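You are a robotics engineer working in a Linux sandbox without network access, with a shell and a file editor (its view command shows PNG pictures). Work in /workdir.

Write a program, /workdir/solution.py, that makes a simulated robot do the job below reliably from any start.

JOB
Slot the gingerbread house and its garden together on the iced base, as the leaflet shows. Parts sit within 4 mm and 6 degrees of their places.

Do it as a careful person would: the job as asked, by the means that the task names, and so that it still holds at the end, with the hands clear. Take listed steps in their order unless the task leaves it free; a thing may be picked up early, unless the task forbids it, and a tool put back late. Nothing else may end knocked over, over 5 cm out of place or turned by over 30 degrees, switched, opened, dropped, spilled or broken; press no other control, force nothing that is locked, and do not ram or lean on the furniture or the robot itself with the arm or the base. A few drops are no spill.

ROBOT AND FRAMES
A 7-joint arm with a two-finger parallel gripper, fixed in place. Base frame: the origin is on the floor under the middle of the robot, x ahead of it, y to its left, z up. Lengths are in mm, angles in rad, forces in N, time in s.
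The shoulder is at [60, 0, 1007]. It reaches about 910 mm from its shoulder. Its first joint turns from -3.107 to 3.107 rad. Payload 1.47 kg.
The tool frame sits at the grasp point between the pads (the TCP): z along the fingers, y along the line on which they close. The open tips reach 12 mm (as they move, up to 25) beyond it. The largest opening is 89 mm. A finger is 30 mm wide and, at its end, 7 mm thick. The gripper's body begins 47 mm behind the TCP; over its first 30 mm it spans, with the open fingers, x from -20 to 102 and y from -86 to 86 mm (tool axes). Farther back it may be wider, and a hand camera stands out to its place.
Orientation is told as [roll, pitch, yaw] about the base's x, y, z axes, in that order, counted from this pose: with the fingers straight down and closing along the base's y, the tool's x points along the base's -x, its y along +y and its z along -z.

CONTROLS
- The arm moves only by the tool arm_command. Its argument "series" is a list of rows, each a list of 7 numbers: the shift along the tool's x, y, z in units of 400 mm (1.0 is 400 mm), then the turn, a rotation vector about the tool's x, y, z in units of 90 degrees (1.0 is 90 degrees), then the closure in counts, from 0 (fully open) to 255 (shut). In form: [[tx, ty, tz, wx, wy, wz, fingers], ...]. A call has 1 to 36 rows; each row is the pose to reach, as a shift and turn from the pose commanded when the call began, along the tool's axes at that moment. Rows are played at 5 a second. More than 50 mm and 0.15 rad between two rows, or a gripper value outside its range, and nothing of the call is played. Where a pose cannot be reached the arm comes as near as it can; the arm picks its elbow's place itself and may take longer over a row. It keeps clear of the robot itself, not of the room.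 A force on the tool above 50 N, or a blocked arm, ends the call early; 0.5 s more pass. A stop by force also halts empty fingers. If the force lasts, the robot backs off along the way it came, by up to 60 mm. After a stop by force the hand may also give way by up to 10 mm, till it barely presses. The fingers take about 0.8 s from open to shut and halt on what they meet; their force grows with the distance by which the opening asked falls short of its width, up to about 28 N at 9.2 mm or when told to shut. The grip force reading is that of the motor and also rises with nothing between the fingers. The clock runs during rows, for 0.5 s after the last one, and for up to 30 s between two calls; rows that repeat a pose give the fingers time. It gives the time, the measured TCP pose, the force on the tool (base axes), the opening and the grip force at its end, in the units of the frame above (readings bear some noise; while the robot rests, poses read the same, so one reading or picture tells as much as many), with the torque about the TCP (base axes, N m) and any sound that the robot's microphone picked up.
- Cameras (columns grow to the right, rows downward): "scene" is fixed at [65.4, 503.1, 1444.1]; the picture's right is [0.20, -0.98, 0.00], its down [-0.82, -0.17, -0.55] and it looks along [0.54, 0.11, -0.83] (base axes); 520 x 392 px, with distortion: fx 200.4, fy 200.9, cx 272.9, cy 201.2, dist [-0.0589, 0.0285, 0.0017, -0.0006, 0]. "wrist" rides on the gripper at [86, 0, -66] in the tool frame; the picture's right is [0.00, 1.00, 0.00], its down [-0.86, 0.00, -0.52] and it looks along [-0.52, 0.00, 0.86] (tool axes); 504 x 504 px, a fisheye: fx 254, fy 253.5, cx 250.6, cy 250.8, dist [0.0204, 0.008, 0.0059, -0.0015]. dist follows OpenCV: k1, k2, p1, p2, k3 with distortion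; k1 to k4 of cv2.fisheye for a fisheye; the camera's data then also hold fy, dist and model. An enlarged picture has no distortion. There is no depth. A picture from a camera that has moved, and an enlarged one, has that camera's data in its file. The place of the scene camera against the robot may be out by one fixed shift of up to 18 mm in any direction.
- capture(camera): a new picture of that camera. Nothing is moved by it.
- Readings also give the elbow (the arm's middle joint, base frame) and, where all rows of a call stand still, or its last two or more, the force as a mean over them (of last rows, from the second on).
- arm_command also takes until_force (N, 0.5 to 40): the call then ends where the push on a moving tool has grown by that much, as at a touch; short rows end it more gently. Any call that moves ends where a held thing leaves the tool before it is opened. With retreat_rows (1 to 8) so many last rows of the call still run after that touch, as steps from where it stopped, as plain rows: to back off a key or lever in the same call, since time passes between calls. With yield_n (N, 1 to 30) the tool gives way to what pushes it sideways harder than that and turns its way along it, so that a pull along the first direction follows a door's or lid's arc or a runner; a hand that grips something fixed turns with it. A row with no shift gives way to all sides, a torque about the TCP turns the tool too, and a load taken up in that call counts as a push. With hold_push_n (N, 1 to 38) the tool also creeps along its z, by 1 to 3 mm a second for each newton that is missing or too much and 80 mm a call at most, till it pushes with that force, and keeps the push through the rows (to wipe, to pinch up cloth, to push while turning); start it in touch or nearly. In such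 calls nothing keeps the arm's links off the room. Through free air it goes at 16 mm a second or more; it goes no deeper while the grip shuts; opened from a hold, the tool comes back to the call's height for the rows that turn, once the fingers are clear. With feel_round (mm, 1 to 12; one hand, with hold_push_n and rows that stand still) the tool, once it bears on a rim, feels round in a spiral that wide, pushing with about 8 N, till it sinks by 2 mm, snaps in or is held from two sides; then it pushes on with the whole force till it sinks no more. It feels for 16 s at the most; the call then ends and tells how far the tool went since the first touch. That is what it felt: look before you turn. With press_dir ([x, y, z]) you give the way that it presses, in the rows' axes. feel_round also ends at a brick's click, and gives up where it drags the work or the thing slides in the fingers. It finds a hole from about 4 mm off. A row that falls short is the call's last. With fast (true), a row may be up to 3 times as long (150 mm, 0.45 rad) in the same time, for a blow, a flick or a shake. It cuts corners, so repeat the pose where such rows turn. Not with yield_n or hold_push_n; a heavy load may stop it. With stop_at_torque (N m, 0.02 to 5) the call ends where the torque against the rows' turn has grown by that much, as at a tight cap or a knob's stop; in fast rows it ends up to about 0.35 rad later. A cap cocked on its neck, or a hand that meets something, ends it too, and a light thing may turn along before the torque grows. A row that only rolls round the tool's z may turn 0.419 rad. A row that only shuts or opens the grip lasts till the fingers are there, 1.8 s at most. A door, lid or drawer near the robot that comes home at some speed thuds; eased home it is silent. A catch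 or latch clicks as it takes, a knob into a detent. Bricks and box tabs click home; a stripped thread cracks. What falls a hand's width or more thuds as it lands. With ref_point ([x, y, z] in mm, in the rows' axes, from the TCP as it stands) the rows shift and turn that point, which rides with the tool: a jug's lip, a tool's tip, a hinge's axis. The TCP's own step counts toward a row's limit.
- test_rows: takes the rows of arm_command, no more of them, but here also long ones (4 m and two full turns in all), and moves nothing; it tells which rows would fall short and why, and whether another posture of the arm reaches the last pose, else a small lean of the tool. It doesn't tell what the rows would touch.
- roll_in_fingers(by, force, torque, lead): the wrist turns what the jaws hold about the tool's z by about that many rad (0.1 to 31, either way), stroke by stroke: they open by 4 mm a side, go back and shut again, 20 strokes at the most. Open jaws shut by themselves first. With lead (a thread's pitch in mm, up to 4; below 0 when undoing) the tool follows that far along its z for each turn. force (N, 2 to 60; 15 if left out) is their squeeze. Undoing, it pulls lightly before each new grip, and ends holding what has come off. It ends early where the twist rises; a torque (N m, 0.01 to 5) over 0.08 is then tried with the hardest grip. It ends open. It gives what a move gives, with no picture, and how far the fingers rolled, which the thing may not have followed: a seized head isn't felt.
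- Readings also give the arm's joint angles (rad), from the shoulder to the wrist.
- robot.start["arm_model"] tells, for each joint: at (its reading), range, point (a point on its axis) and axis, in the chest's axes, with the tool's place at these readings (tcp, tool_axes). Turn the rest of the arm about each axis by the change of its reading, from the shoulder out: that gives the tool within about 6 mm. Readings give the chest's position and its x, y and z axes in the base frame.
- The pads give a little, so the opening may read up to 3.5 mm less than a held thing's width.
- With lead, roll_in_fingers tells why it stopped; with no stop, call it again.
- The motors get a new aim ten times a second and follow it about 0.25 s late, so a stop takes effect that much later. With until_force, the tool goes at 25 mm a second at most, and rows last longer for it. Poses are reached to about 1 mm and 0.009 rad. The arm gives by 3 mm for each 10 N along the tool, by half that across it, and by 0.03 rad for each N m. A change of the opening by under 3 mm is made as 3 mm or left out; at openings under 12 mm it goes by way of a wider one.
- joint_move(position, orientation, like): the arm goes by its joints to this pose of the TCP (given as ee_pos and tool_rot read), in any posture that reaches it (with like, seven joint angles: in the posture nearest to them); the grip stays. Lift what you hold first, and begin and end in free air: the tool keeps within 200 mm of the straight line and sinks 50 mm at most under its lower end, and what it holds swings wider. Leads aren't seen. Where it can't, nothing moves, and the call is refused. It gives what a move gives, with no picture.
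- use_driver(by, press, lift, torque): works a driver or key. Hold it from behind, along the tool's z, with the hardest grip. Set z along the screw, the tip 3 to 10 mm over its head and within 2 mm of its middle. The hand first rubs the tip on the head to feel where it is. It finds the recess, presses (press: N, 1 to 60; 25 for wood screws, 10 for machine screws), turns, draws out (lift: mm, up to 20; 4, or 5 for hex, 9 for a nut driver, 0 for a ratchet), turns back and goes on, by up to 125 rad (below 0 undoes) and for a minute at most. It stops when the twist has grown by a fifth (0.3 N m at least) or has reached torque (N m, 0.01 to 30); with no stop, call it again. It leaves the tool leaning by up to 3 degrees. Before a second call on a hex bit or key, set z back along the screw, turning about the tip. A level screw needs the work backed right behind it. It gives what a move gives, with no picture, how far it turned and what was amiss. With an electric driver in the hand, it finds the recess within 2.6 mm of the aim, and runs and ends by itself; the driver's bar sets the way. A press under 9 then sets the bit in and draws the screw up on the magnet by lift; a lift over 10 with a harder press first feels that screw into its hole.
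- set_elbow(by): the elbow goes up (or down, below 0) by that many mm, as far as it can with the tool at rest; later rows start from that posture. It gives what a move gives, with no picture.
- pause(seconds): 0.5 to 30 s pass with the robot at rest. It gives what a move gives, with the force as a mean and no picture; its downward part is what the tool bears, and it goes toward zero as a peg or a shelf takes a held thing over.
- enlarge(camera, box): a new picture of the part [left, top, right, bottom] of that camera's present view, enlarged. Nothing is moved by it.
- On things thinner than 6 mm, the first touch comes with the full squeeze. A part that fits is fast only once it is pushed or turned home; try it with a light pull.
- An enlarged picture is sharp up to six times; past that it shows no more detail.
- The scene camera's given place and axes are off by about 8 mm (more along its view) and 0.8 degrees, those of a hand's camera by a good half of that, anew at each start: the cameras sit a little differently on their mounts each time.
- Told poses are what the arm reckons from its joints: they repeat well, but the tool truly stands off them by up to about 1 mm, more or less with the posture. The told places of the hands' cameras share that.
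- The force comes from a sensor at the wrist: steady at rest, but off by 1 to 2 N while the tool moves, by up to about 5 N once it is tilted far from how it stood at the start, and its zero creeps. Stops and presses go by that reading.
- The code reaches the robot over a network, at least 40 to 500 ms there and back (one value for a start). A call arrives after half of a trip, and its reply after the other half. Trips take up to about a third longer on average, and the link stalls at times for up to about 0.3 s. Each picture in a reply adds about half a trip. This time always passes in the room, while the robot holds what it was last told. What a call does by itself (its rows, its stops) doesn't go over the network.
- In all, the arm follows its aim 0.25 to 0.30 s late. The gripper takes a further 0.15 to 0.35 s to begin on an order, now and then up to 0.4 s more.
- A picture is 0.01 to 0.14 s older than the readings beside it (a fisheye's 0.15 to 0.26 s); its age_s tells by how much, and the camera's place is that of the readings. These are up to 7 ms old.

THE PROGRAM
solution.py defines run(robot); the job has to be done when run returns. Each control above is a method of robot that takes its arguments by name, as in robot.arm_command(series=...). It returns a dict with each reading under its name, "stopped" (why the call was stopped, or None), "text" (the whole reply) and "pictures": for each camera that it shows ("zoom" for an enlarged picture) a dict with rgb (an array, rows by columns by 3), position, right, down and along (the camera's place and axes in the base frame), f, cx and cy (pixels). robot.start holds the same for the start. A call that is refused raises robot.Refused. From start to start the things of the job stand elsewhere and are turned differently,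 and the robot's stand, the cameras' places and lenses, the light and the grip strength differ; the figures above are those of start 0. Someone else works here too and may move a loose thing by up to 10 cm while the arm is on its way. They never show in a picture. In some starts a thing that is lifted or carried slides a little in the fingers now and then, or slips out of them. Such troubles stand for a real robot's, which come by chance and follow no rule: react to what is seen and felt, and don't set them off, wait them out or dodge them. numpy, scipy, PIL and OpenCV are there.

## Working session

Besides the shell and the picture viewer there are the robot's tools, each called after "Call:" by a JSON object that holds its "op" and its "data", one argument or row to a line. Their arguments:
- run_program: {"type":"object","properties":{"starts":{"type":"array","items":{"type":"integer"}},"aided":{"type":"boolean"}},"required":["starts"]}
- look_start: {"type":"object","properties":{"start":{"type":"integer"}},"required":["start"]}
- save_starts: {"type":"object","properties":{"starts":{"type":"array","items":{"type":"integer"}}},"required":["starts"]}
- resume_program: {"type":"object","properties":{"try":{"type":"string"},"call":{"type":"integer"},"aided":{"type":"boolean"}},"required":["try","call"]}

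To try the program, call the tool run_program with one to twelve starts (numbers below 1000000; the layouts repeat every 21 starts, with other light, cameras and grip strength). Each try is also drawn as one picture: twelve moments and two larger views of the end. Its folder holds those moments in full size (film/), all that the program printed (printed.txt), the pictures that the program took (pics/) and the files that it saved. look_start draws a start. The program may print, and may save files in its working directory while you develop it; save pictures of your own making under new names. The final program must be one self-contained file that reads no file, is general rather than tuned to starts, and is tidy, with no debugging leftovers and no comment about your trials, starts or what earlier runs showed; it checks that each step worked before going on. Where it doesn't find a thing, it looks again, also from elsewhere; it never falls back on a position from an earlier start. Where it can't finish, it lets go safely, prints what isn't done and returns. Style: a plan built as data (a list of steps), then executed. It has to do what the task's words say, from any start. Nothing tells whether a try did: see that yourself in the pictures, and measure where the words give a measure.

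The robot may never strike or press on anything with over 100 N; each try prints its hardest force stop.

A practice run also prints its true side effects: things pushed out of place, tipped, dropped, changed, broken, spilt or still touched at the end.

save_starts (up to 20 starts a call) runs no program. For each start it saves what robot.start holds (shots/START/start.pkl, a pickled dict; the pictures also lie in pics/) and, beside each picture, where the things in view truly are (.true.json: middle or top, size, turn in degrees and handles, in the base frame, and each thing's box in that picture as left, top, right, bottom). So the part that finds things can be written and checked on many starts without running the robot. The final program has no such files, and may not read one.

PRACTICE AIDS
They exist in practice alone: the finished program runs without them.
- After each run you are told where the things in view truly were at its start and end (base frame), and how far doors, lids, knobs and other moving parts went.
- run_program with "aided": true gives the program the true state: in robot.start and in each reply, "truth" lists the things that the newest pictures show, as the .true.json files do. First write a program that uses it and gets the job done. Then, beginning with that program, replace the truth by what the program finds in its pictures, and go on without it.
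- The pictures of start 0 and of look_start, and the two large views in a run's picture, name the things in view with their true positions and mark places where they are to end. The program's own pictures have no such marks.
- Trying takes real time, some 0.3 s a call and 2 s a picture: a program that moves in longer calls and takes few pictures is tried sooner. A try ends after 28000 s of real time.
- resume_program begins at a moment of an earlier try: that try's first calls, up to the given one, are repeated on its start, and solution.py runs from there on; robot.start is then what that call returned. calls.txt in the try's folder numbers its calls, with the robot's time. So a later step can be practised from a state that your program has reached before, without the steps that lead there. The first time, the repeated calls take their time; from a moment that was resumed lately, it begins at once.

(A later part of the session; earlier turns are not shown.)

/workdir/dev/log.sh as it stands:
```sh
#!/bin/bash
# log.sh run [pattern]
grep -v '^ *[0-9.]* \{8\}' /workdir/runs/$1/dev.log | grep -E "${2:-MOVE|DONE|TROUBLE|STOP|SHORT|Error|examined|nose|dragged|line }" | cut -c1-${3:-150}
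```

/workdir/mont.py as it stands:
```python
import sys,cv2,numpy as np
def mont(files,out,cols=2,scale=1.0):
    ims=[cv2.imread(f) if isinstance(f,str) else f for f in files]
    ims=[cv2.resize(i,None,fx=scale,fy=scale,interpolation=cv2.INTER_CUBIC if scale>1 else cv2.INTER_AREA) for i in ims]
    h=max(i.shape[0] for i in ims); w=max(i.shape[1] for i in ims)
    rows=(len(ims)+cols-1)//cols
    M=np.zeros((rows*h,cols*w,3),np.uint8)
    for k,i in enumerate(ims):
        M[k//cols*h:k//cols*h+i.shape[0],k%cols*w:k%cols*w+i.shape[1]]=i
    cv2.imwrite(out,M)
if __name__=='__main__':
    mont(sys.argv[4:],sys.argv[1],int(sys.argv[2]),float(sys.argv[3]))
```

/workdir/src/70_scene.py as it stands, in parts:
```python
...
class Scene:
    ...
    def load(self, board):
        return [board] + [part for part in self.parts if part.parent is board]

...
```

```bash
cd /workdir; for s in 4 8; do echo == $s; cat runs/015_start$s/printed.txt | tail -5; tail -4 runs/015_start$s/dev.log | cut -c1-200; done; echo == 5; dev/log.sh 015_start5 | tail -50; free -m
```

```text
== 4
  67.9         snowman [ 0.09  1.78 -0.15  0.05  1.28  0.  ] 
  67.9   fit013 0.1s snowman 48/0.17
  67.9         snowman [-1.18  0.45 -0.06 -0.67  2.83  0.01] 
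  67.9   nose True [ 577.01 -404.79  740.88] [0.01 0.   1.  ] 56.9
== 8
  66.2         snowman [ 0.81  0.8  -1.34  3.94 -4.33 -0.  ] 
  66.2   fit013 0.1s snowman 39/0.12
  66.2         snowman [-1.99 -3.07  1.11 -1.89  2.11  0.01] 
  66.2   nose True [ 593.27 -104.64  740.6 ] [0.01 0.01 1.  ] 164.9
== 5
 150.4 DONE right side wall [-0.11  0.39  1.69  0.22 -0.02  0.33]
 150.4 MOVE door
 183.4   STOP stopped in row 13: the force on the tool changed by as much as was ask [0.4, 0.4, 0.4] w 6.0
 187.2 DONE door [-0.37  0.06  2.18 -0.36 -0.97  0.54]
 187.2 MOVE back gable
 235.5   STOP stopped in row 9: the force on the tool changed by as much as was aske [0.0, 0.7, 0.1] w 5.2
 245.5   STOP stopped in row 8: the force on the tool changed by as much as was aske [-0.3, 0.6, 0.4] w 5.2
 256.4   STOP stopped in row 4: the force on the tool changed by as much as was aske [-0.4, 1.4, 1.1] w 5.2
 266.0   STOP stopped in row 6: the force on the tool changed by as much as was aske [-0.5, 0.2, 0.5] w 5.2
 277.2   STOP stopped in row 6: the force on the tool changed by as much as was aske [-0.7, 0.0, 0.2] w 5.2
 283.8   STOP stopped in row 7: the force on the tool changed by as much as was aske [-0.3, 1.4, 0.6] w 5.2
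 288.6   STOP stopped in row 7: the force on the tool changed by as much as was aske [-0.5, 0.9, 0.5] w 5.2
 300.2   STOP stopped in row 7: the force on the tool changed by as much as was aske [-0.4, -0.6, 0.8] w 5.2
 311.9   STOP stopped in row 7: the force on the tool changed by as much as was aske [-0.3, 2.7, 0.3] w 5.2
 319.7 TROUBLE the back gable won't go in
 350.5   STOP stopped in row 13: the force on the tool changed by as much as was ask [-0.2, 0.2, 0.9] w 5.2
 353.8 DONE back gable [ 1.43  0.01  1.55  0.05 -0.74 -0.47]
 353.8 MOVE front gable
 386.6   STOP stopped in row 16: the force on the tool changed by as much as was ask [-0.3, 0.4, 0.6] w 5.2
 404.4   STOP stopped in row 12: the force on the tool changed by as much as was ask [-0.1, 0.5, 1.0] w 5.2
 407.8 DONE front gable [-0.62 -0.2   2.12 -0.34  0.17 -0.46]
 407.8 MOVE snowman
 441.6   STOP stopped in row 12: the force on the tool changed by as much as was ask [-0.3, 0.7, 1.6] w 22.0
 447.9   STOP stopped in row 7: the force on the tool changed by as much as was aske [-0.3, 1.6, 1.2] w 22.0
 457.9   nose True [582.13 224.6  753.53] [ 0.   -0.01  1.  ] -93.1
 457.9   examined, missing [] [((3.7), (2.9))]
 487.5   STOP stopped in row 12: the force on the tool changed by as much as was ask [0.1, 0.5, 1.3] w 22.0
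 497.3   nose True [581.93 224.46 753.22] [ 0.   -0.01  1.  ] -90.8
 497.3   examined, missing [] [((3.6), (0.7))]
 526.8   STOP stopped in row 12: the force on the tool changed by as much as was ask [-0.1, 0.5, 1.0] w 22.0
 538.1   STOP stopped in row 7: the force on the tool changed by as much as was aske [0.2, 0.8, 1.3] w 22.0
 549.3   STOP stopped in row 6: the force on the tool changed by as much as was aske [0.1, 1.6, 1.8] w 22.0
 559.0   nose True [582.8  224.25 753.06] [ 0.   -0.01  1.  ] -89.3
 559.0   examined, missing [] [((3.7), (1.1))]
 588.8   STOP stopped in row 12: the force on the tool changed by as much as was ask [0.1, 0.6, 1.3] w 21.6
 598.5   nose True [582.71 224.15 753.4 ] [ 0.   -0.01  1.  ] -90.7
 598.5   examined, missing [] [((3.6), (0.5))]
 629.0   STOP stopped in row 12: the force on the tool changed by as much as was ask [0.6, 1.3, 1.3] w 22.8
 638.8   nose True [583.1  223.09 753.13] [-0.01  0.02  1.  ] -89.4
 638.8   examined, missing [] [((3.7), (1.7))]
 666.9   STOP stopped in row 12: the force on the tool changed by as much as was ask [0.4, 0.9, 1.0] w 22.4
 676.6   nose True [582.62 224.01 753.22] [ 0.01 -0.01  1.  ] -93.5
 676.6   examined, missing [] [((3.7), (3.2))]
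 676.6 TROUBLE the snowman can't be put in its place
  File "solution.py", line 1852, in run
  File "solution.py", line 1768, in run
  File "solution.py", line 1763, in build
  File "solution.py", line 1837, in _move2
    LOG('MOVE', part.name); r = _move(self, part, *a)
  File "solution.py", line 1716, in achieve
               total        used        free      shared  buff/cache   available
Mem:            3984         262        3810          13          72        3722
Swap:              0           0           0
```

```bash
cd /workdir && dev/log.sh 015_start2 "MOVE|DONE|TROUBLE|examined|dragged|guarded|grip" | head -70
```

```text
  66.4   grip (array([ 0.,  0., 42.]), array([1., 0., 0.]), 'lean 0 0 cost 1.7') 0.8s
  89.6   guarded True None [-0.3, 0.1, 0.1]
  96.5   guarded True None [0.1, -0.5, 3.1]
 102.3   dragged, off goal [-13.03  -6.73  -0.39   0.12   0.06   4.92]
 102.3 MOVE left side wall
 102.3   grip (array([14.,  0., 65.]), array([ 0.9,  0. , -0.3]), 'lean 20 20 cost 2.9') 2.0s
 114.4   guarded True None [-0.3, 0.1, 0.5]
 131.1   guarded False [ 0.93  0.58  3.61  0.11 -0.18  0.03] [-0.3, -0.1, 1.6]
 142.3   guarded False [ 0.71 -0.26  3.34 -0.14 -0.04 -0.06] [-0.5, -0.4, 1.6]
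 145.6 DONE left side wall [-0.32 -1.6   2.76 -1.04 -0.45 -0.55]
 145.6 MOVE right side wall
 145.6   grip (array([14.,  0., 65.]), array([ 0.9,  0. , -0.3]), 'lean 20 20 cost 2.7') 1.3s
 159.7   guarded True None [-0.3, 0.0, 0.3]
 176.5   guarded False [ 0.57 -0.13  6.09 -0.11  0.25 -0.01] [-0.1, 0.4, 0.9]
 187.7   guarded False [ 0.15  0.24  7.03  0.12  0.31 -0.1 ] [-0.4, 0.5, 0.9]
 198.7   guarded False [ 0.4   0.44  7.12  0.21 -0.01 -0.11] [-0.3, 0.5, 1.0]
 206.8   guarded False [-0.29 -0.62  6.51 -0.07  0.21  0.17] [-0.2, 0.3, 1.0]
 217.9   guarded False [ 1.4   0.62  6.41  0.31 -0.01 -0.27] [-0.5, 0.4, 0.7]
 229.8   guarded False [-1.07  0.17  4.33  0.25  0.13  0.19] [-0.6, 0.5, 1.2]
 240.9   guarded False [ 0.19 -0.7   4.4  -0.22 -0.11  0.11] [-0.2, 0.5, 0.6]
 252.1   guarded False [ 1.93 -0.18  2.96  0.18  0.14  0.21] [-0.6, 0.5, 0.0]
 255.5 DONE right side wall [ 1.65 -1.01  1.74 -0.9   0.24  0.24]
 255.5 MOVE door
 255.5   grip (array([ 0.,  0., 42.]), array([-1.,  0.,  0.]), 'lean 0 0 cost 0.5') 0.6s
 268.0   guarded True None [-0.5, 0.6, 0.3]
 290.3   guarded False [-0.12 -0.5   2.43  0.08 -0.06 -0.09] [-0.7, 0.5, 0.8]
 293.6 DONE door [ 1.53 -0.38  1.54  0.02  1.77 -0.17]
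 293.6 MOVE back gable
 293.6   grip (array([ 0.,  0., 66.]), array([-1.,  0.,  0.]), 'lean 0 0 cost 0.0') 0.1s
 307.5   guarded True None [-0.4, 0.6, 0.3]
 331.9   guarded True [-0.38  0.32 14.92  0.09 -0.01  0.09] [-0.3, 0.4, 0.1]
 341.2   guarded False [ 0.39 -0.6   9.02 -0.19  0.16 -0.  ] [-0.6, -0.1, 2.3]
 354.2   guarded True [ 0.1  -0.69 -1.03 -0.15 -0.05 -0.09] [-1.0, -0.1, 2.5]
 357.6 DONE back gable [ 1.57  0.28  1.68 -1.45  0.22  0.38]
 357.6 MOVE front gable
 357.6   grip (array([ 1.,  0., 85.]), array([ 0.9,  0. , -0.5]), 'lean 30 30 cost 2.0') 0.1s
 368.5   guarded True None [-0.4, 0.4, 0.3]
 385.7   guarded False [ 0.06  0.74 39.62 -0.03 -0.01 -0.03] [-0.3, 0.2, 1.1]
 397.1   guarded False [-0.4   0.38 38.77  0.07  0.34 -0.06] [-0.2, 0.4, 1.5]
 408.2   guarded False [-0.57  0.2  39.7   0.03  0.03  0.08] [-0.7, -0.5, 0.6]
 414.5   guarded False [-0.67 -0.22 38.62 -0.03  0.37  0.04] [-0.9, -0.4, 1.6]
 425.7   guarded False [ 1.68  0.78 38.69  0.14  0.06 -0.12] [-0.4, 0.0, 1.0]
 436.9   guarded False [-1.16  0.44 39.03  0.11  0.2   0.21] [-0.3, -0.4, 0.8]
 444.8   guarded False [-0.55  0.49 39.21  0.08  0.09 -0.09] [-0.6, 0.4, 0.8]
 451.1   guarded False [ 1.33 -0.06 38.48 -0.01  0.21  0.04] [-0.1, 0.1, 0.9]
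 460.5   guarded False [-1.8   0.38 39.29  0.07  0.04 -0.02] [-0.9, -0.3, 0.9]
 466.9 TROUBLE the front gable won't go in
 482.9   guarded False [ 0.96  1.62 68.36  0.17  0.21  0.26] [-0.2, -0.8, 4.5]
 494.0   guarded False [ 0.8   0.58 69.45  0.13 -0.01  0.11] [-0.2, -0.1, 2.1]
 505.1   guarded False [ 0.3   0.99 69.89 -0.16 -0.06 -0.1 ] [-0.2, 0.4, 1.3]
 513.1   guarded False [-0.13  0.31 69.96  0.08 -0.01 -0.03] [-0.1, 0.0, 1.8]
 519.4   guarded False [ 1.42  0.2  69.53  0.03 -0.05  0.15] [-0.3, 0.0, 1.5]
 524.0   guarded False [-0.77  0.37 69.74  0.   -0.05  0.1 ] [-0.5, 0.0, 1.8]
 535.5   guarded False [ 0.5   1.24 69.74  0.04  0.16 -0.09] [0.0, 0.4, 1.8]
 547.3   guarded False [ 2.07  0.35 69.49 -0.14  0.13 -0.15] [-0.3, 0.0, 1.4]
 553.6   guarded False [-2.48 -0.17 69.97  0.02 -0.01 -0.01] [-0.5, 0.0, 1.1]
 555.3 TROUBLE the front gable won't go in
 574.0   guarded False [ 1.57  1.29 68.21  0.09 -0.04  0.01] [-0.4, -0.9, 4.7]
 581.8   guarded False [ 0.58  1.2  69.29  0.05 -0.11 -0.1 ] [-0.4, 0.2, 2.4]
 593.3   guarded False [ 0.09  1.64 68.96  0.08  0.19  0.1 ] [-0.2, -0.1, 2.2]
 604.6   guarded False [-0.02 -0.39 69.59 -0.08  0.01  0.01] [-0.6, 0.0, 1.1]
 611.1   guarded False [ 1.21  1.37 69.28  0.3   0.12 -0.01] [-0.4, -0.4, 2.3]
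 622.4   guarded False [-0.69  0.21 69.53 -0.11 -0.11 -0.09] [-0.1, 0.2, 2.0]
 633.8   guarded False [ 0.39  0.57 69.46  0.04  0.16  0.29] [0.1, 0.6, 1.5]
 645.1   guarded False [ 2.35  0.64 70.35 -0.13 -0.11  0.14] [-0.3, 0.1, 1.5]
 656.6   guarded False [-2.23  0.16 69.72  0.01  0.15 -0.01] [-1.3, 0.0, 1.6]
 661.3 TROUBLE the front gable won't go in
 678.8   guarded False [ 1.22  0.88 68.23  0.18  0.06  0.2 ] [-0.4, -0.5, 4.2]
 685.0   guarded False [ 0.54  0.44 69.22  0.13  0.07  0.02] [-0.1, 0.6, 2.1]
 696.3   guarded False [ 0.13  1.65 69.2   0.46 -0.01 -0.03] [-0.2, 0.5, 2.2]
```

```bash
cd /workdir && sed -n '/MOVE right side wall/,/MOVE door/p' runs/015_start2/dev.log | grep -v 'settle\|route\|STOP' | cut -c1-190 | head -48
```

```text
 145.6 MOVE right side wall
 145.6   grip (array([14.,  0., 65.]), array([ 0.9,  0. , -0.3]), 'lean 20 20 cost 2.7') 1.3s
 153.6   fit023 0.4s rack 36/0.44 right_side_wall 198/0.95 back_gable 48/0.75 front_gable 174/0.95 left_dark_tree_half 55/0.43 right_dark_tree_half 59/0.47 left_light_tree_half 72/0.83 right
 153.6         right side wall [ 0.18 -0.    0.01  0.09  0.24  0.05] 
 153.6         rack [ 0.99  0.55  0.72  0.18 -0.09 -0.01] 
 155.7   fit024 0.4s rack 21/0.40 right_side_wall 262/0.96 back_gable 17/0.28 front_gable 161/0.83 left_dark_tree_half 60/0.47 right_dark_tree_half 49/0.40 left_light_tree_half 47/0.64 right
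 155.7         right side wall [0.09 0.57 0.06 0.3  0.18 0.2 ] 
 155.7         rack [ 0.03 -0.64 -1.01 -0.09  0.15 -0.25] 
 159.7   guarded True None [-0.3, 0.0, 0.3]
 161.0   closed 4.4 joints [1.33 0.92 0.1  1.22 0.19 0.72 2.38]
 168.6   fit025 0.6s base 922/0.92 right_side_wall 107/0.71 left_side_wall 44/0.51
 168.6         Camera [ 0.08 -0.25 -0.21  0.   -0.   -0.  ] 
 168.6         base [ 0.06 -0.08  0.23 -0.    0.03 -0.04] 
 168.6         Frame [-9.39 -0.14  7.65 -0.43 -7.21 -0.6 ] in hand [-9.39 -0.14  7.65 -0.43 -7.21 -0.6 ] sd [1.9  0.25 2.71 0.26 2.73 0.36]
 168.6   held [-20.05  -0.44  21.5   -0.06   7.1    0.56] w 4.4
 171.5   fit026 0.2s base 421/0.85 right_side_wall 91/0.78 left_side_wall 47/0.71
 171.5         base [-0.03  0.09 -0.38  0.02  0.03  0.01] 
 171.5         Frame [-0.08 -0.12 -0.01 -0.25  0.   -0.01] in hand [-9.47 -0.26  7.64 -0.68 -7.21 -0.63] sd [0.48 0.29 0.49 0.23 0.49 0.39]
 171.5         left side wall [-0.04 -0.1   0.26 -0.08 -0.01  0.02] 
 171.5   held [ 0.41 -0.97 15.21  0.02 -0.11  0.36] w 4.4
 176.5   guarded False [ 0.57 -0.13  6.09 -0.11  0.25 -0.01] [-0.1, 0.4, 0.9]
 178.2   fit027 0.5s base 928/0.88 right_side_wall 100/0.64 left_side_wall 60/0.74
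 178.2         Camera [ 0.09  0.08  0.49  0.   -0.   -0.  ] 
 178.2         base [ 0.06  0.08 -0.17 -0.   -0.01 -0.01] 
 178.2         Frame [-2.16 -0.03  0.57 -0.08 -1.16  0.17] in hand [-11.68  -0.26   7.93  -0.78  -8.36  -0.46] sd [1.28 0.25 1.74 0.24 1.51 0.34]
 178.2   held [-3.88 -0.26 10.15  0.    0.85 -0.12] w 4.4
 187.7   guarded False [ 0.15  0.24  7.03  0.12  0.31 -0.1 ] [-0.4, 0.5, 0.9]
 189.4   fit028 0.5s base 914/0.88 right_side_wall 101/0.62 left_side_wall 61/0.77
 189.4         Camera [-0.13 -0.12 -0.19  0.   -0.   -0.  ] 
 189.4         base [-0.15 -0.01  0.25  0.   -0.01 -0.  ] 
 189.4         Frame [-1.67 -0.07  1.    0.2  -0.89  0.24] in hand [-13.48  -0.31   8.68  -0.6   -9.25  -0.19] sd [1.3  0.29 1.66 0.24 1.6  0.39]
 189.4   held [-2.77 -0.04 10.46  0.45  0.65 -0.4 ] w 4.4
 198.7   guarded False [ 0.4   0.44  7.12  0.21 -0.01 -0.11] [-0.3, 0.5, 1.0]
 200.4   fit029 0.5s base 900/0.88 right_side_wall 106/0.62 left_side_wall 69/0.79
 200.4         Camera [ 0.2   0.02 -0.09 -0.   -0.    0.  ] 
 200.4         base [ 0.21  0.    0.06 -0.02  0.02 -0.  ] 
 200.4         Frame [ 0.16 -0.16  0.04  0.03  0.49  0.12] in hand [-13.33  -0.46   8.75  -0.58  -8.76  -0.08] sd [1.12 0.27 1.68 0.22 1.29 0.36]
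 200.4   held [ 0.89 -0.68 10.48 -0.09 -0.69 -0.27] w 4.4
 206.8   guarded False [-0.29 -0.62  6.51 -0.07  0.21  0.17] [-0.2, 0.3, 1.0]
 208.5   fit030 0.5s base 891/0.88 right_side_wall 102/0.65 left_side_wall 59/0.76
 208.5         Camera [-0.06  0.06  0.18 -0.   -0.    0.  ] 
 208.5         base [-0.08  0.01 -0.2   0.02  0.01 -0.01] 
 208.5         Frame [-0.99 -0.12  1.16  0.22 -0.49  0.34] in hand [-14.49  -0.57   9.75  -0.39  -9.24   0.27] sd [1.11 0.27 1.56 0.22 1.34 0.36]
 208.5   held [-2.24  0.36 10.11  0.2   0.58 -0.83] w 4.4
 217.9   guarded False [ 1.4   0.62  6.41  0.31 -0.01 -0.27] [-0.5, 0.4, 0.7]
 219.6   fit031 0.5s base 869/0.88 right_side_wall 111/0.75 left_side_wall 63/0.77
 219.6         Camera [-0.09 -0.14 -0.12  0.   -0.   -0.  ] 
 219.6         base [-0.12  0.05  0.17 -0.   -0.    0.01] 
```

View /workdir/runs/015_start2/film.png

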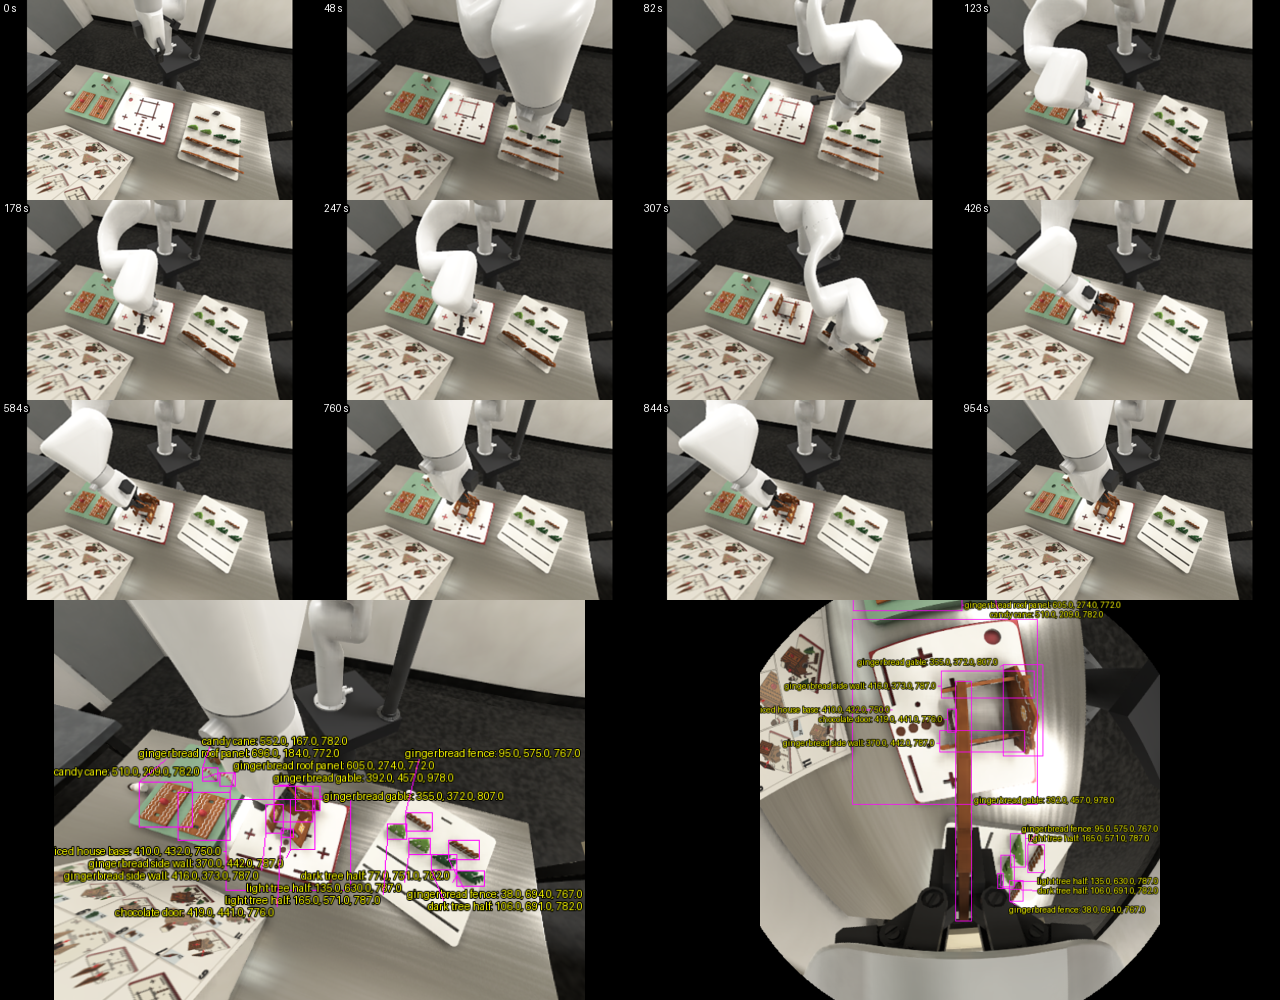

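```bash
cd /workdir/runs/015_start2 && grep -n "MOVE\|fit0[3-6]" dev.log | cut -c1-160 | sed -n 8,40p; python3 /workdir/mont.py /workdir/v/a.png 2 0.8 fit025.jpg fit029.jpg fit046.jpg fit047.jpg; cat ../../shots/2/pics/000_scene.json; for i in 0 1 2 3 4 5 6 7 8 9 10; do python3 -c "
import json;d=json.load(open('/workdir/shots/$i/pics/000_scene.json'));print($i,[round(x) for x in d['position']],[round(x,2) for x in d['along']])"; done
```

```text
206: 255.5 MOVE door
209: 261.1   fit035 0.2s rack 42/0.98 door 81/0.96 left_fence 45/0.70 right_fence 14/0.64
213: 264.1   fit036 0.2s rack 42/0.98 door 81/0.98 left_fence 27/0.73 right_fence 43/0.93
219: 278.9   fit037 0.6s base 1024/0.96 door 5/0.34 left_side_wall 42/0.40 right_side_wall 111/0.44
224: 281.7   fit038 0.1s base 190/0.97 door 0/0.00 left_side_wall 43/0.41 right_side_wall 0/0.00
234: 293.6   fit039 0.2s base 373/0.94 left_side_wall 45/0.38 right_side_wall 1/0.01 door 60/0.87
238: 293.6 MOVE back gable
241: 302.0   fit040 0.3s rack 73/0.65 back_gable 168/0.98 front_gable 52/0.92 left_dark_tree_half 10/0.48 left_light_tree_half 90/0.81 right_light_tree_half 130
244: 304.0   fit041 0.2s rack 66/0.84 back_gable 142/0.89 front_gable 22/0.96 left_light_tree_half 34/0.60 right_light_tree_half 98/0.76
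250: 318.4   fit042 0.7s base 1186/0.87 back_gable 205/0.79 left_side_wall 208/0.63 right_side_wall 82/0.26 door 63/0.44
255: 321.1   fit043 0.2s base 527/0.92 back_gable 57/0.70 left_side_wall 101/0.64 right_side_wall 15/0.11 door 54/0.76
264: 331.9   fit044 0.2s base 213/0.79 back_gable 52/0.72 left_side_wall 58/0.49 right_side_wall 16/0.14 door 50/0.75
275: 342.9   fit045 0.6s base 811/0.81 back_gable 170/0.89 left_side_wall 135/0.58 right_side_wall 76/0.34 door 74/0.54
285: 357.6   fit046 0.3s base 380/0.82 left_side_wall 92/0.54 right_side_wall 16/0.11 door 60/0.84 back_gable 128/0.86
289: 357.6 MOVE front gable
292: 362.9   fit047 0.3s rack 76/0.59 front_gable 172/0.95 left_dark_tree_half 74/0.57 right_dark_tree_half 32/0.24 left_light_tree_half 3/0.38 right_fence 7/0.
295: 365.0   fit048 0.2s rack 74/0.62 front_gable 208/0.98 left_dark_tree_half 27/0.51 right_dark_tree_half 65/0.51
301: 377.1   fit049 0.9s base 1435/0.89 front_gable 191/0.70 left_side_wall 106/0.68 right_side_wall 48/0.25 door 70/0.52 back_gable 172/0.75
306: 380.2   fit050 0.3s base 460/0.84 front_gable 66/0.70 left_side_wall 51/0.70 right_side_wall 18/0.21 door 28/0.57 back_gable 59/0.68
314: 387.4   fit051 0.8s base 1361/0.91 front_gable 174/0.84 left_side_wall 106/0.72 right_side_wall 49/0.27 door 41/0.35 back_gable 145/0.78
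325: 398.8   fit052 0.8s base 1348/0.91 front_gable 199/0.90 left_side_wall 107/0.76 right_side_wall 57/0.31 door 37/0.33 back_gable 143/0.77
336: 409.9   fit053 0.8s base 1341/0.90 front_gable 173/0.90 left_side_wall 91/0.75 right_side_wall 57/0.30 door 43/0.37 back_gable 152/0.77
344: 416.1   fit054 0.8s base 1340/0.90 front_gable 161/0.84 left_side_wall 98/0.80 right_side_wall 57/0.31 door 43/0.37 back_gable 141/0.76
355: 427.3   fit055 0.8s base 1369/0.91 front_gable 165/0.82 left_side_wall 109/0.84 right_side_wall 56/0.30 door 40/0.35 back_gable 142/0.77
366: 438.6   fit056 0.8s base 1378/0.91 front_gable 166/0.83 left_side_wall 117/0.86 right_side_wall 58/0.31 door 37/0.33 back_gable 139/0.77
375: 446.4   fit057 0.8s base 1375/0.92 front_gable 163/0.83 left_side_wall 112/0.85 right_side_wall 57/0.30 door 37/0.33 back_gable 143/0.77
383: 452.7   fit058 0.8s base 1372/0.91 front_gable 192/0.88 left_side_wall 118/0.87 right_side_wall 61/0.32 door 37/0.32 back_gable 141/0.77
393: 462.2   fit059 0.8s base 1378/0.92 front_gable 180/0.86 left_side_wall 110/0.83 right_side_wall 61/0.33 door 35/0.31 back_gable 137/0.75
402: 469.6   fit060 0.6s base 932/0.93 left_side_wall 35/0.38 right_side_wall 3/0.03 door 25/0.49 back_gable 123/0.79
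405: 472.9   fit061 0.9s base 1421/0.90 front_gable 175/0.66 left_side_wall 106/0.79 right_side_wall 9/0.04 door 42/0.33 back_gable 178/0.81
410: 475.9   fit062 0.3s base 468/0.88 front_gable 76/0.70 left_side_wall 67/0.91 right_side_wall 1/0.01 door 19/0.39 back_gable 58/0.63
420: 484.5   fit063 0.8s base 1415/0.91 front_gable 172/0.65 left_side_wall 123/0.79 right_side_wall 16/0.08 door 48/0.37 back_gable 177/0.81
431: 495.7   fit064 0.8s base 1439/0.90 front_gable 168/0.64 left_side_wall 118/0.79 right_side_wall 19/0.09 door 48/0.36 back_gable 179/0.81
{"position": [394.0, 639.0, 1282.4], "right": [-0.8766, 0.4812, 0.0], "down": [0.4323, 0.7875, -0.4392], "along": [-0.2113, -0.3851, -0.8984], "f": 202.8, "cx": 272.9, "cy": 201.2, "fy": 203.3, "dist": [-0.0589, 0.0285, 0.0017, -0.0006, 0], "model": "radial", "age_s": 0.11}0 [65, 503, 1444] [0.54, 0.11, -0.83]
1 [396, 640, 1442] [-0.15, -0.36, -0.92]
2 [394, 639, 1282] [-0.21, -0.39, -0.9]
3 [393, 642, 1441] [-0.23, -0.27, -0.93]
4 [220, -478, 1290] [-0.01, 0.76, -0.65]
5 [220, 637, 1442] [0.02, -0.46, -0.89]
6 [217, -482, 1446] [-0.1, 0.62, -0.78]
7 [64, 498, 1283] [0.49, -0.09, -0.87]
8 [394, 638, 1442] [-0.2, -0.42, -0.89]
9 [220, 638, 1442] [-0.02, -0.44, -0.9]
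10 [397, 490, 1442] [-0.11, -0.37, -0.92]
```

View /workdir/v/a.png

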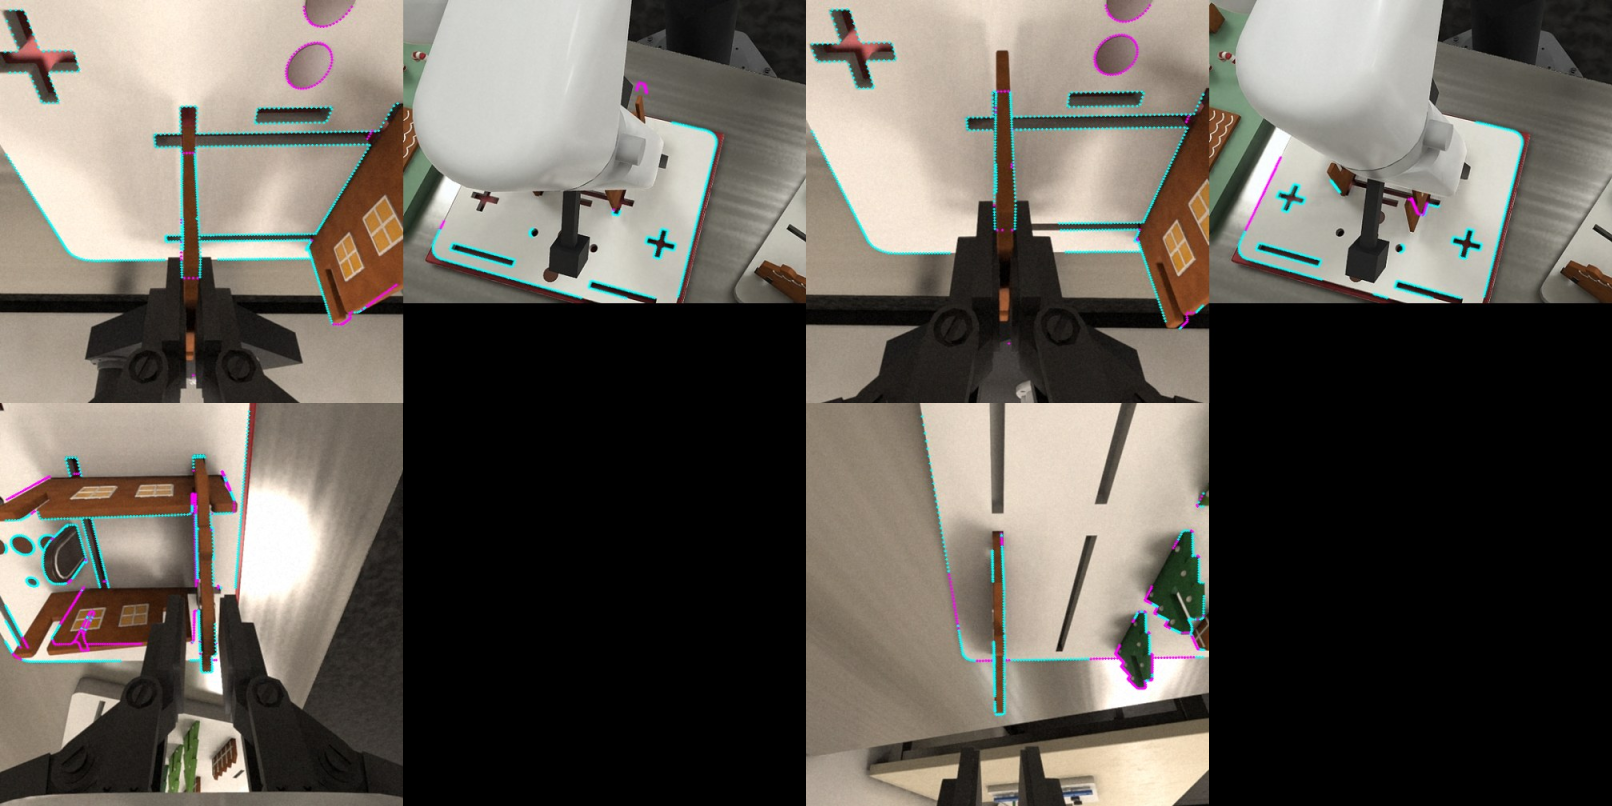

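```bash
cd /workdir && sed -n '/MOVE back gable/,/MOVE snowman/p' runs/015_start5/dev.log | grep 'guarded\|Frame\|fit0\|TROUBLE\|grip' | sed 's/ in hand/ IH/; s/fit0\(..\) ....s* /f\1 /' | cut -c1-165 | head -46;  cd runs; python3 /workdir/mont.py /workdir/v/a.png 2 0.8 015_start2/fit037.jpg 015_start5/fit033.jpg 015_start5/fit034.jpg 015_start5/fit037.jpg
```

```text
 187.2   grip (array([ 0.,  0., 90.]), array([-1.,  0.,  0.]), 'lean 0 0 cost 0.0') 0.2s
 195.7   f29 rack 73/0.67 back_gable 182/0.98 front_gable 40/0.98 left_dark_tree_half 5/0.37 left_light_tree_half 65/0.83 right_light_tree_half 118/0.86
 197.7   f30 rack 62/0.70 back_gable 147/0.96 front_gable 33/0.89 left_dark_tree_half 3/0.50 left_light_tree_half 64/0.81 right_light_tree_half 109/0.85
 201.2   guarded True None [-0.4, -0.1, -0.2]
 212.3   f31 base 1982/0.96 back_gable 260/0.92 left_side_wall 383/0.96 right_side_wall 271/0.81 door 100/0.70
 212.3         Frame [ 0.45  0.13 -1.01  0.6   0.64 -0.85] IH [ 0.45  0.13 -1.01  0.6   0.64 -0.85] sd [0.27 0.11 0.24 0.1  0.21 0.11]
 215.2   f32 base 790/0.93 back_gable 58/0.58 left_side_wall 159/0.95 right_side_wall 102/0.77 door 61/0.84
 215.2         Frame [-0.01  0.04  0.   -0.45 -0.   -0.15] IH [ 0.44  0.17 -1.    0.15  0.64 -1.  ] sd [0.39 0.2  0.3  0.14 0.29 0.24]
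 227.6   guarded True [-0.63 -0.14 14.66  0.07  0.13 -0.4 ] [0.1, 0.4, -0.8]
 227.6   f33 base 553/0.95 back_gable 77/0.89 left_side_wall 97/0.83 right_side_wall 144/0.83 door 67/0.92
 227.6         Frame [ 0.12  0.06  0.06  0.05  0.21 -0.19] IH [ 0.57  0.23 -0.95  0.2   0.84 -1.18] sd [0.38 0.23 0.34 0.49 0.29 0.38]
 235.5   guarded False [ 0.49 -0.21  6.64  0.01 -0.15  0.12] [0.0, 0.7, 0.1]
 237.1   f34 base 1677/0.98 back_gable 93/0.66 left_side_wall 255/0.92 right_side_wall 276/0.95 door 105/0.74
 237.1         Frame [-0.14 -0.45  1.24 -0.56  0.05  0.31] IH [ 0.44 -0.22  0.3  -0.36  0.89 -0.86] sd [0.81 0.16 0.67 0.26 0.64 0.22]
 245.5   guarded False [ 0.09 -0.3   5.28  0.1   0.17 -0.04] [-0.3, 0.6, 0.4]
 247.2   f35 base 1629/0.97 back_gable 120/0.87 left_side_wall 251/0.90 right_side_wall 258/0.83 door 106/0.74
 247.2         Frame [ 0.34  0.55  3.43 -0.24 -1.27 -0.01] IH [ 0.84  0.34  3.71 -0.61 -0.37 -0.87] sd [0.38 0.13 0.44 0.31 0.5  0.2 ]
 256.4   guarded False [ 0.76  0.34  8.67 -0.13  0.1   0.11] [-0.4, 1.4, 1.1]
 258.0   f36 base 1606/0.97 back_gable 156/0.84 left_side_wall 190/0.67 right_side_wall 258/0.85 door 108/0.75
 258.0         Frame [ 0.5  -0.12  0.71 -0.24  0.38  0.17] IH [ 1.34  0.22  4.43 -0.85  0.01 -0.7 ] sd [0.38 0.13 0.46 0.17 0.29 0.19]
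 266.0   guarded False [-0.45 -0.09  9.86 -0.   -0.13  0.03] [-0.5, 0.2, 0.5]
 267.7   f37 base 1681/0.98 back_gable 154/0.85 left_side_wall 264/0.92 right_side_wall 272/0.96 door 107/0.75
 267.7         Frame [-0.55  0.19 -0.92  0.02 -0.8  -0.31] IH [ 0.79  0.41  3.5  -0.83 -0.8  -1.01] sd [0.34 0.11 0.29 0.15 0.32 0.17]
 277.2   guarded False [-0.41  0.11 10.43  0.17  0.23 -0.06] [-0.7, 0.0, 0.2]
 278.9   f38 base 1657/0.98 back_gable 163/0.88 left_side_wall 256/0.90 right_side_wall 253/0.85 door 107/0.75
 278.9         Frame [ 0.33  0.01 -0.39 -0.13 -1.05 -0.07] IH [ 1.13  0.41  3.12 -0.97 -1.85 -1.08] sd [0.34 0.12 0.31 0.12 0.37 0.18]
 283.8   guarded False [ 0.26  0.1  10.76  0.02 -0.53  0.03] [-0.3, 1.4, 0.6]
 285.4   f39 base 1653/0.98 back_gable 149/0.83 left_side_wall 174/0.62 right_side_wall 241/0.83 door 106/0.75
 285.4         Frame [ 0.52 -0.16 -0.26  0.13  0.08  0.35] IH [ 1.65  0.24  2.88 -0.85 -1.77 -0.73] sd [0.36 0.13 0.45 0.15 0.3  0.2 ]
 288.6   guarded False [-0.67 -0.09 10.67 -0.2   0.05 -0.16] [-0.5, 0.9, 0.5]
 290.2   f40 base 1649/0.98 back_gable 150/0.93 left_side_wall 197/0.70 right_side_wall 228/0.83 door 106/0.75
 290.2         Frame [-0.37  0.   -0.56  1.05  0.3  -0.61] IH [ 1.3   0.24  2.31  0.21 -1.48 -1.33] sd [0.27 0.12 0.24 0.16 0.25 0.16]
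 300.2   guarded False [ 1.5  -0.6  10.55 -0.13  0.06  0.12] [-0.4, -0.6, 0.8]
 301.9   f41 base 1625/0.97 back_gable 169/0.92 left_side_wall 214/0.76 right_side_wall 300/0.81 door 104/0.73
 301.9         Frame [-0.25  0.35 -0.06 -0.98 -1.71 -0.01] IH [ 1.06  0.59  2.24 -0.79 -3.18 -1.36] sd [0.28 0.12 0.29 0.15 0.28 0.17]
 311.9   guarded False [-0.84  0.07 11.87  0.1  -0.08  0.03] [-0.3, 2.7, 0.3]
 313.5   f42 base 1624/0.98 back_gable 139/0.79 left_side_wall 153/0.55 right_side_wall 229/0.82 door 105/0.74
 313.5         Frame [ 0.92 -0.2  -0.26 -0.1  -0.44  0.38] IH [ 1.99  0.37  2.04 -0.9  -3.62 -0.98] sd [0.31 0.12 0.31 0.17 0.32 0.19]
 319.7 TROUBLE the back gable won't go in
 322.1   f43 base 1160/0.93 left_side_wall 135/0.78 right_side_wall 154/0.68 door 38/0.72
 324.8   f44 base 2000/0.96 back_gable 250/0.92 left_side_wall 352/0.93 right_side_wall 264/0.78 door 92/0.64
 324.8         Frame [ 0.27 -0.21 -0.22  0.95  0.03 -0.16] IH [ 2.27  0.15  1.84  0.05 -3.6  -1.11] sd [0.31 0.11 0.25 0.16 0.25 0.11]
 327.7   f45 base 767/0.93 back_gable 80/0.86 left_side_wall 138/0.95 right_side_wall 115/0.88 door 61/0.83
 327.7         Frame [-0.1  -0.08  0.05  0.15 -0.09  0.01] IH [ 2.16  0.07  1.88  0.2  -3.69 -1.09] sd [0.38 0.18 0.33 0.1  0.29 0.22]
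 340.1   guarded True [-0.23 -0.1  14.41  0.01  0.23  0.03] [0.0, 0.7, -0.6]
 340.1   f46 base 573/0.96 back_gable 71/0.82 left_side_wall 94/0.82 right_side_wall 106/0.82 door 68/0.94
```

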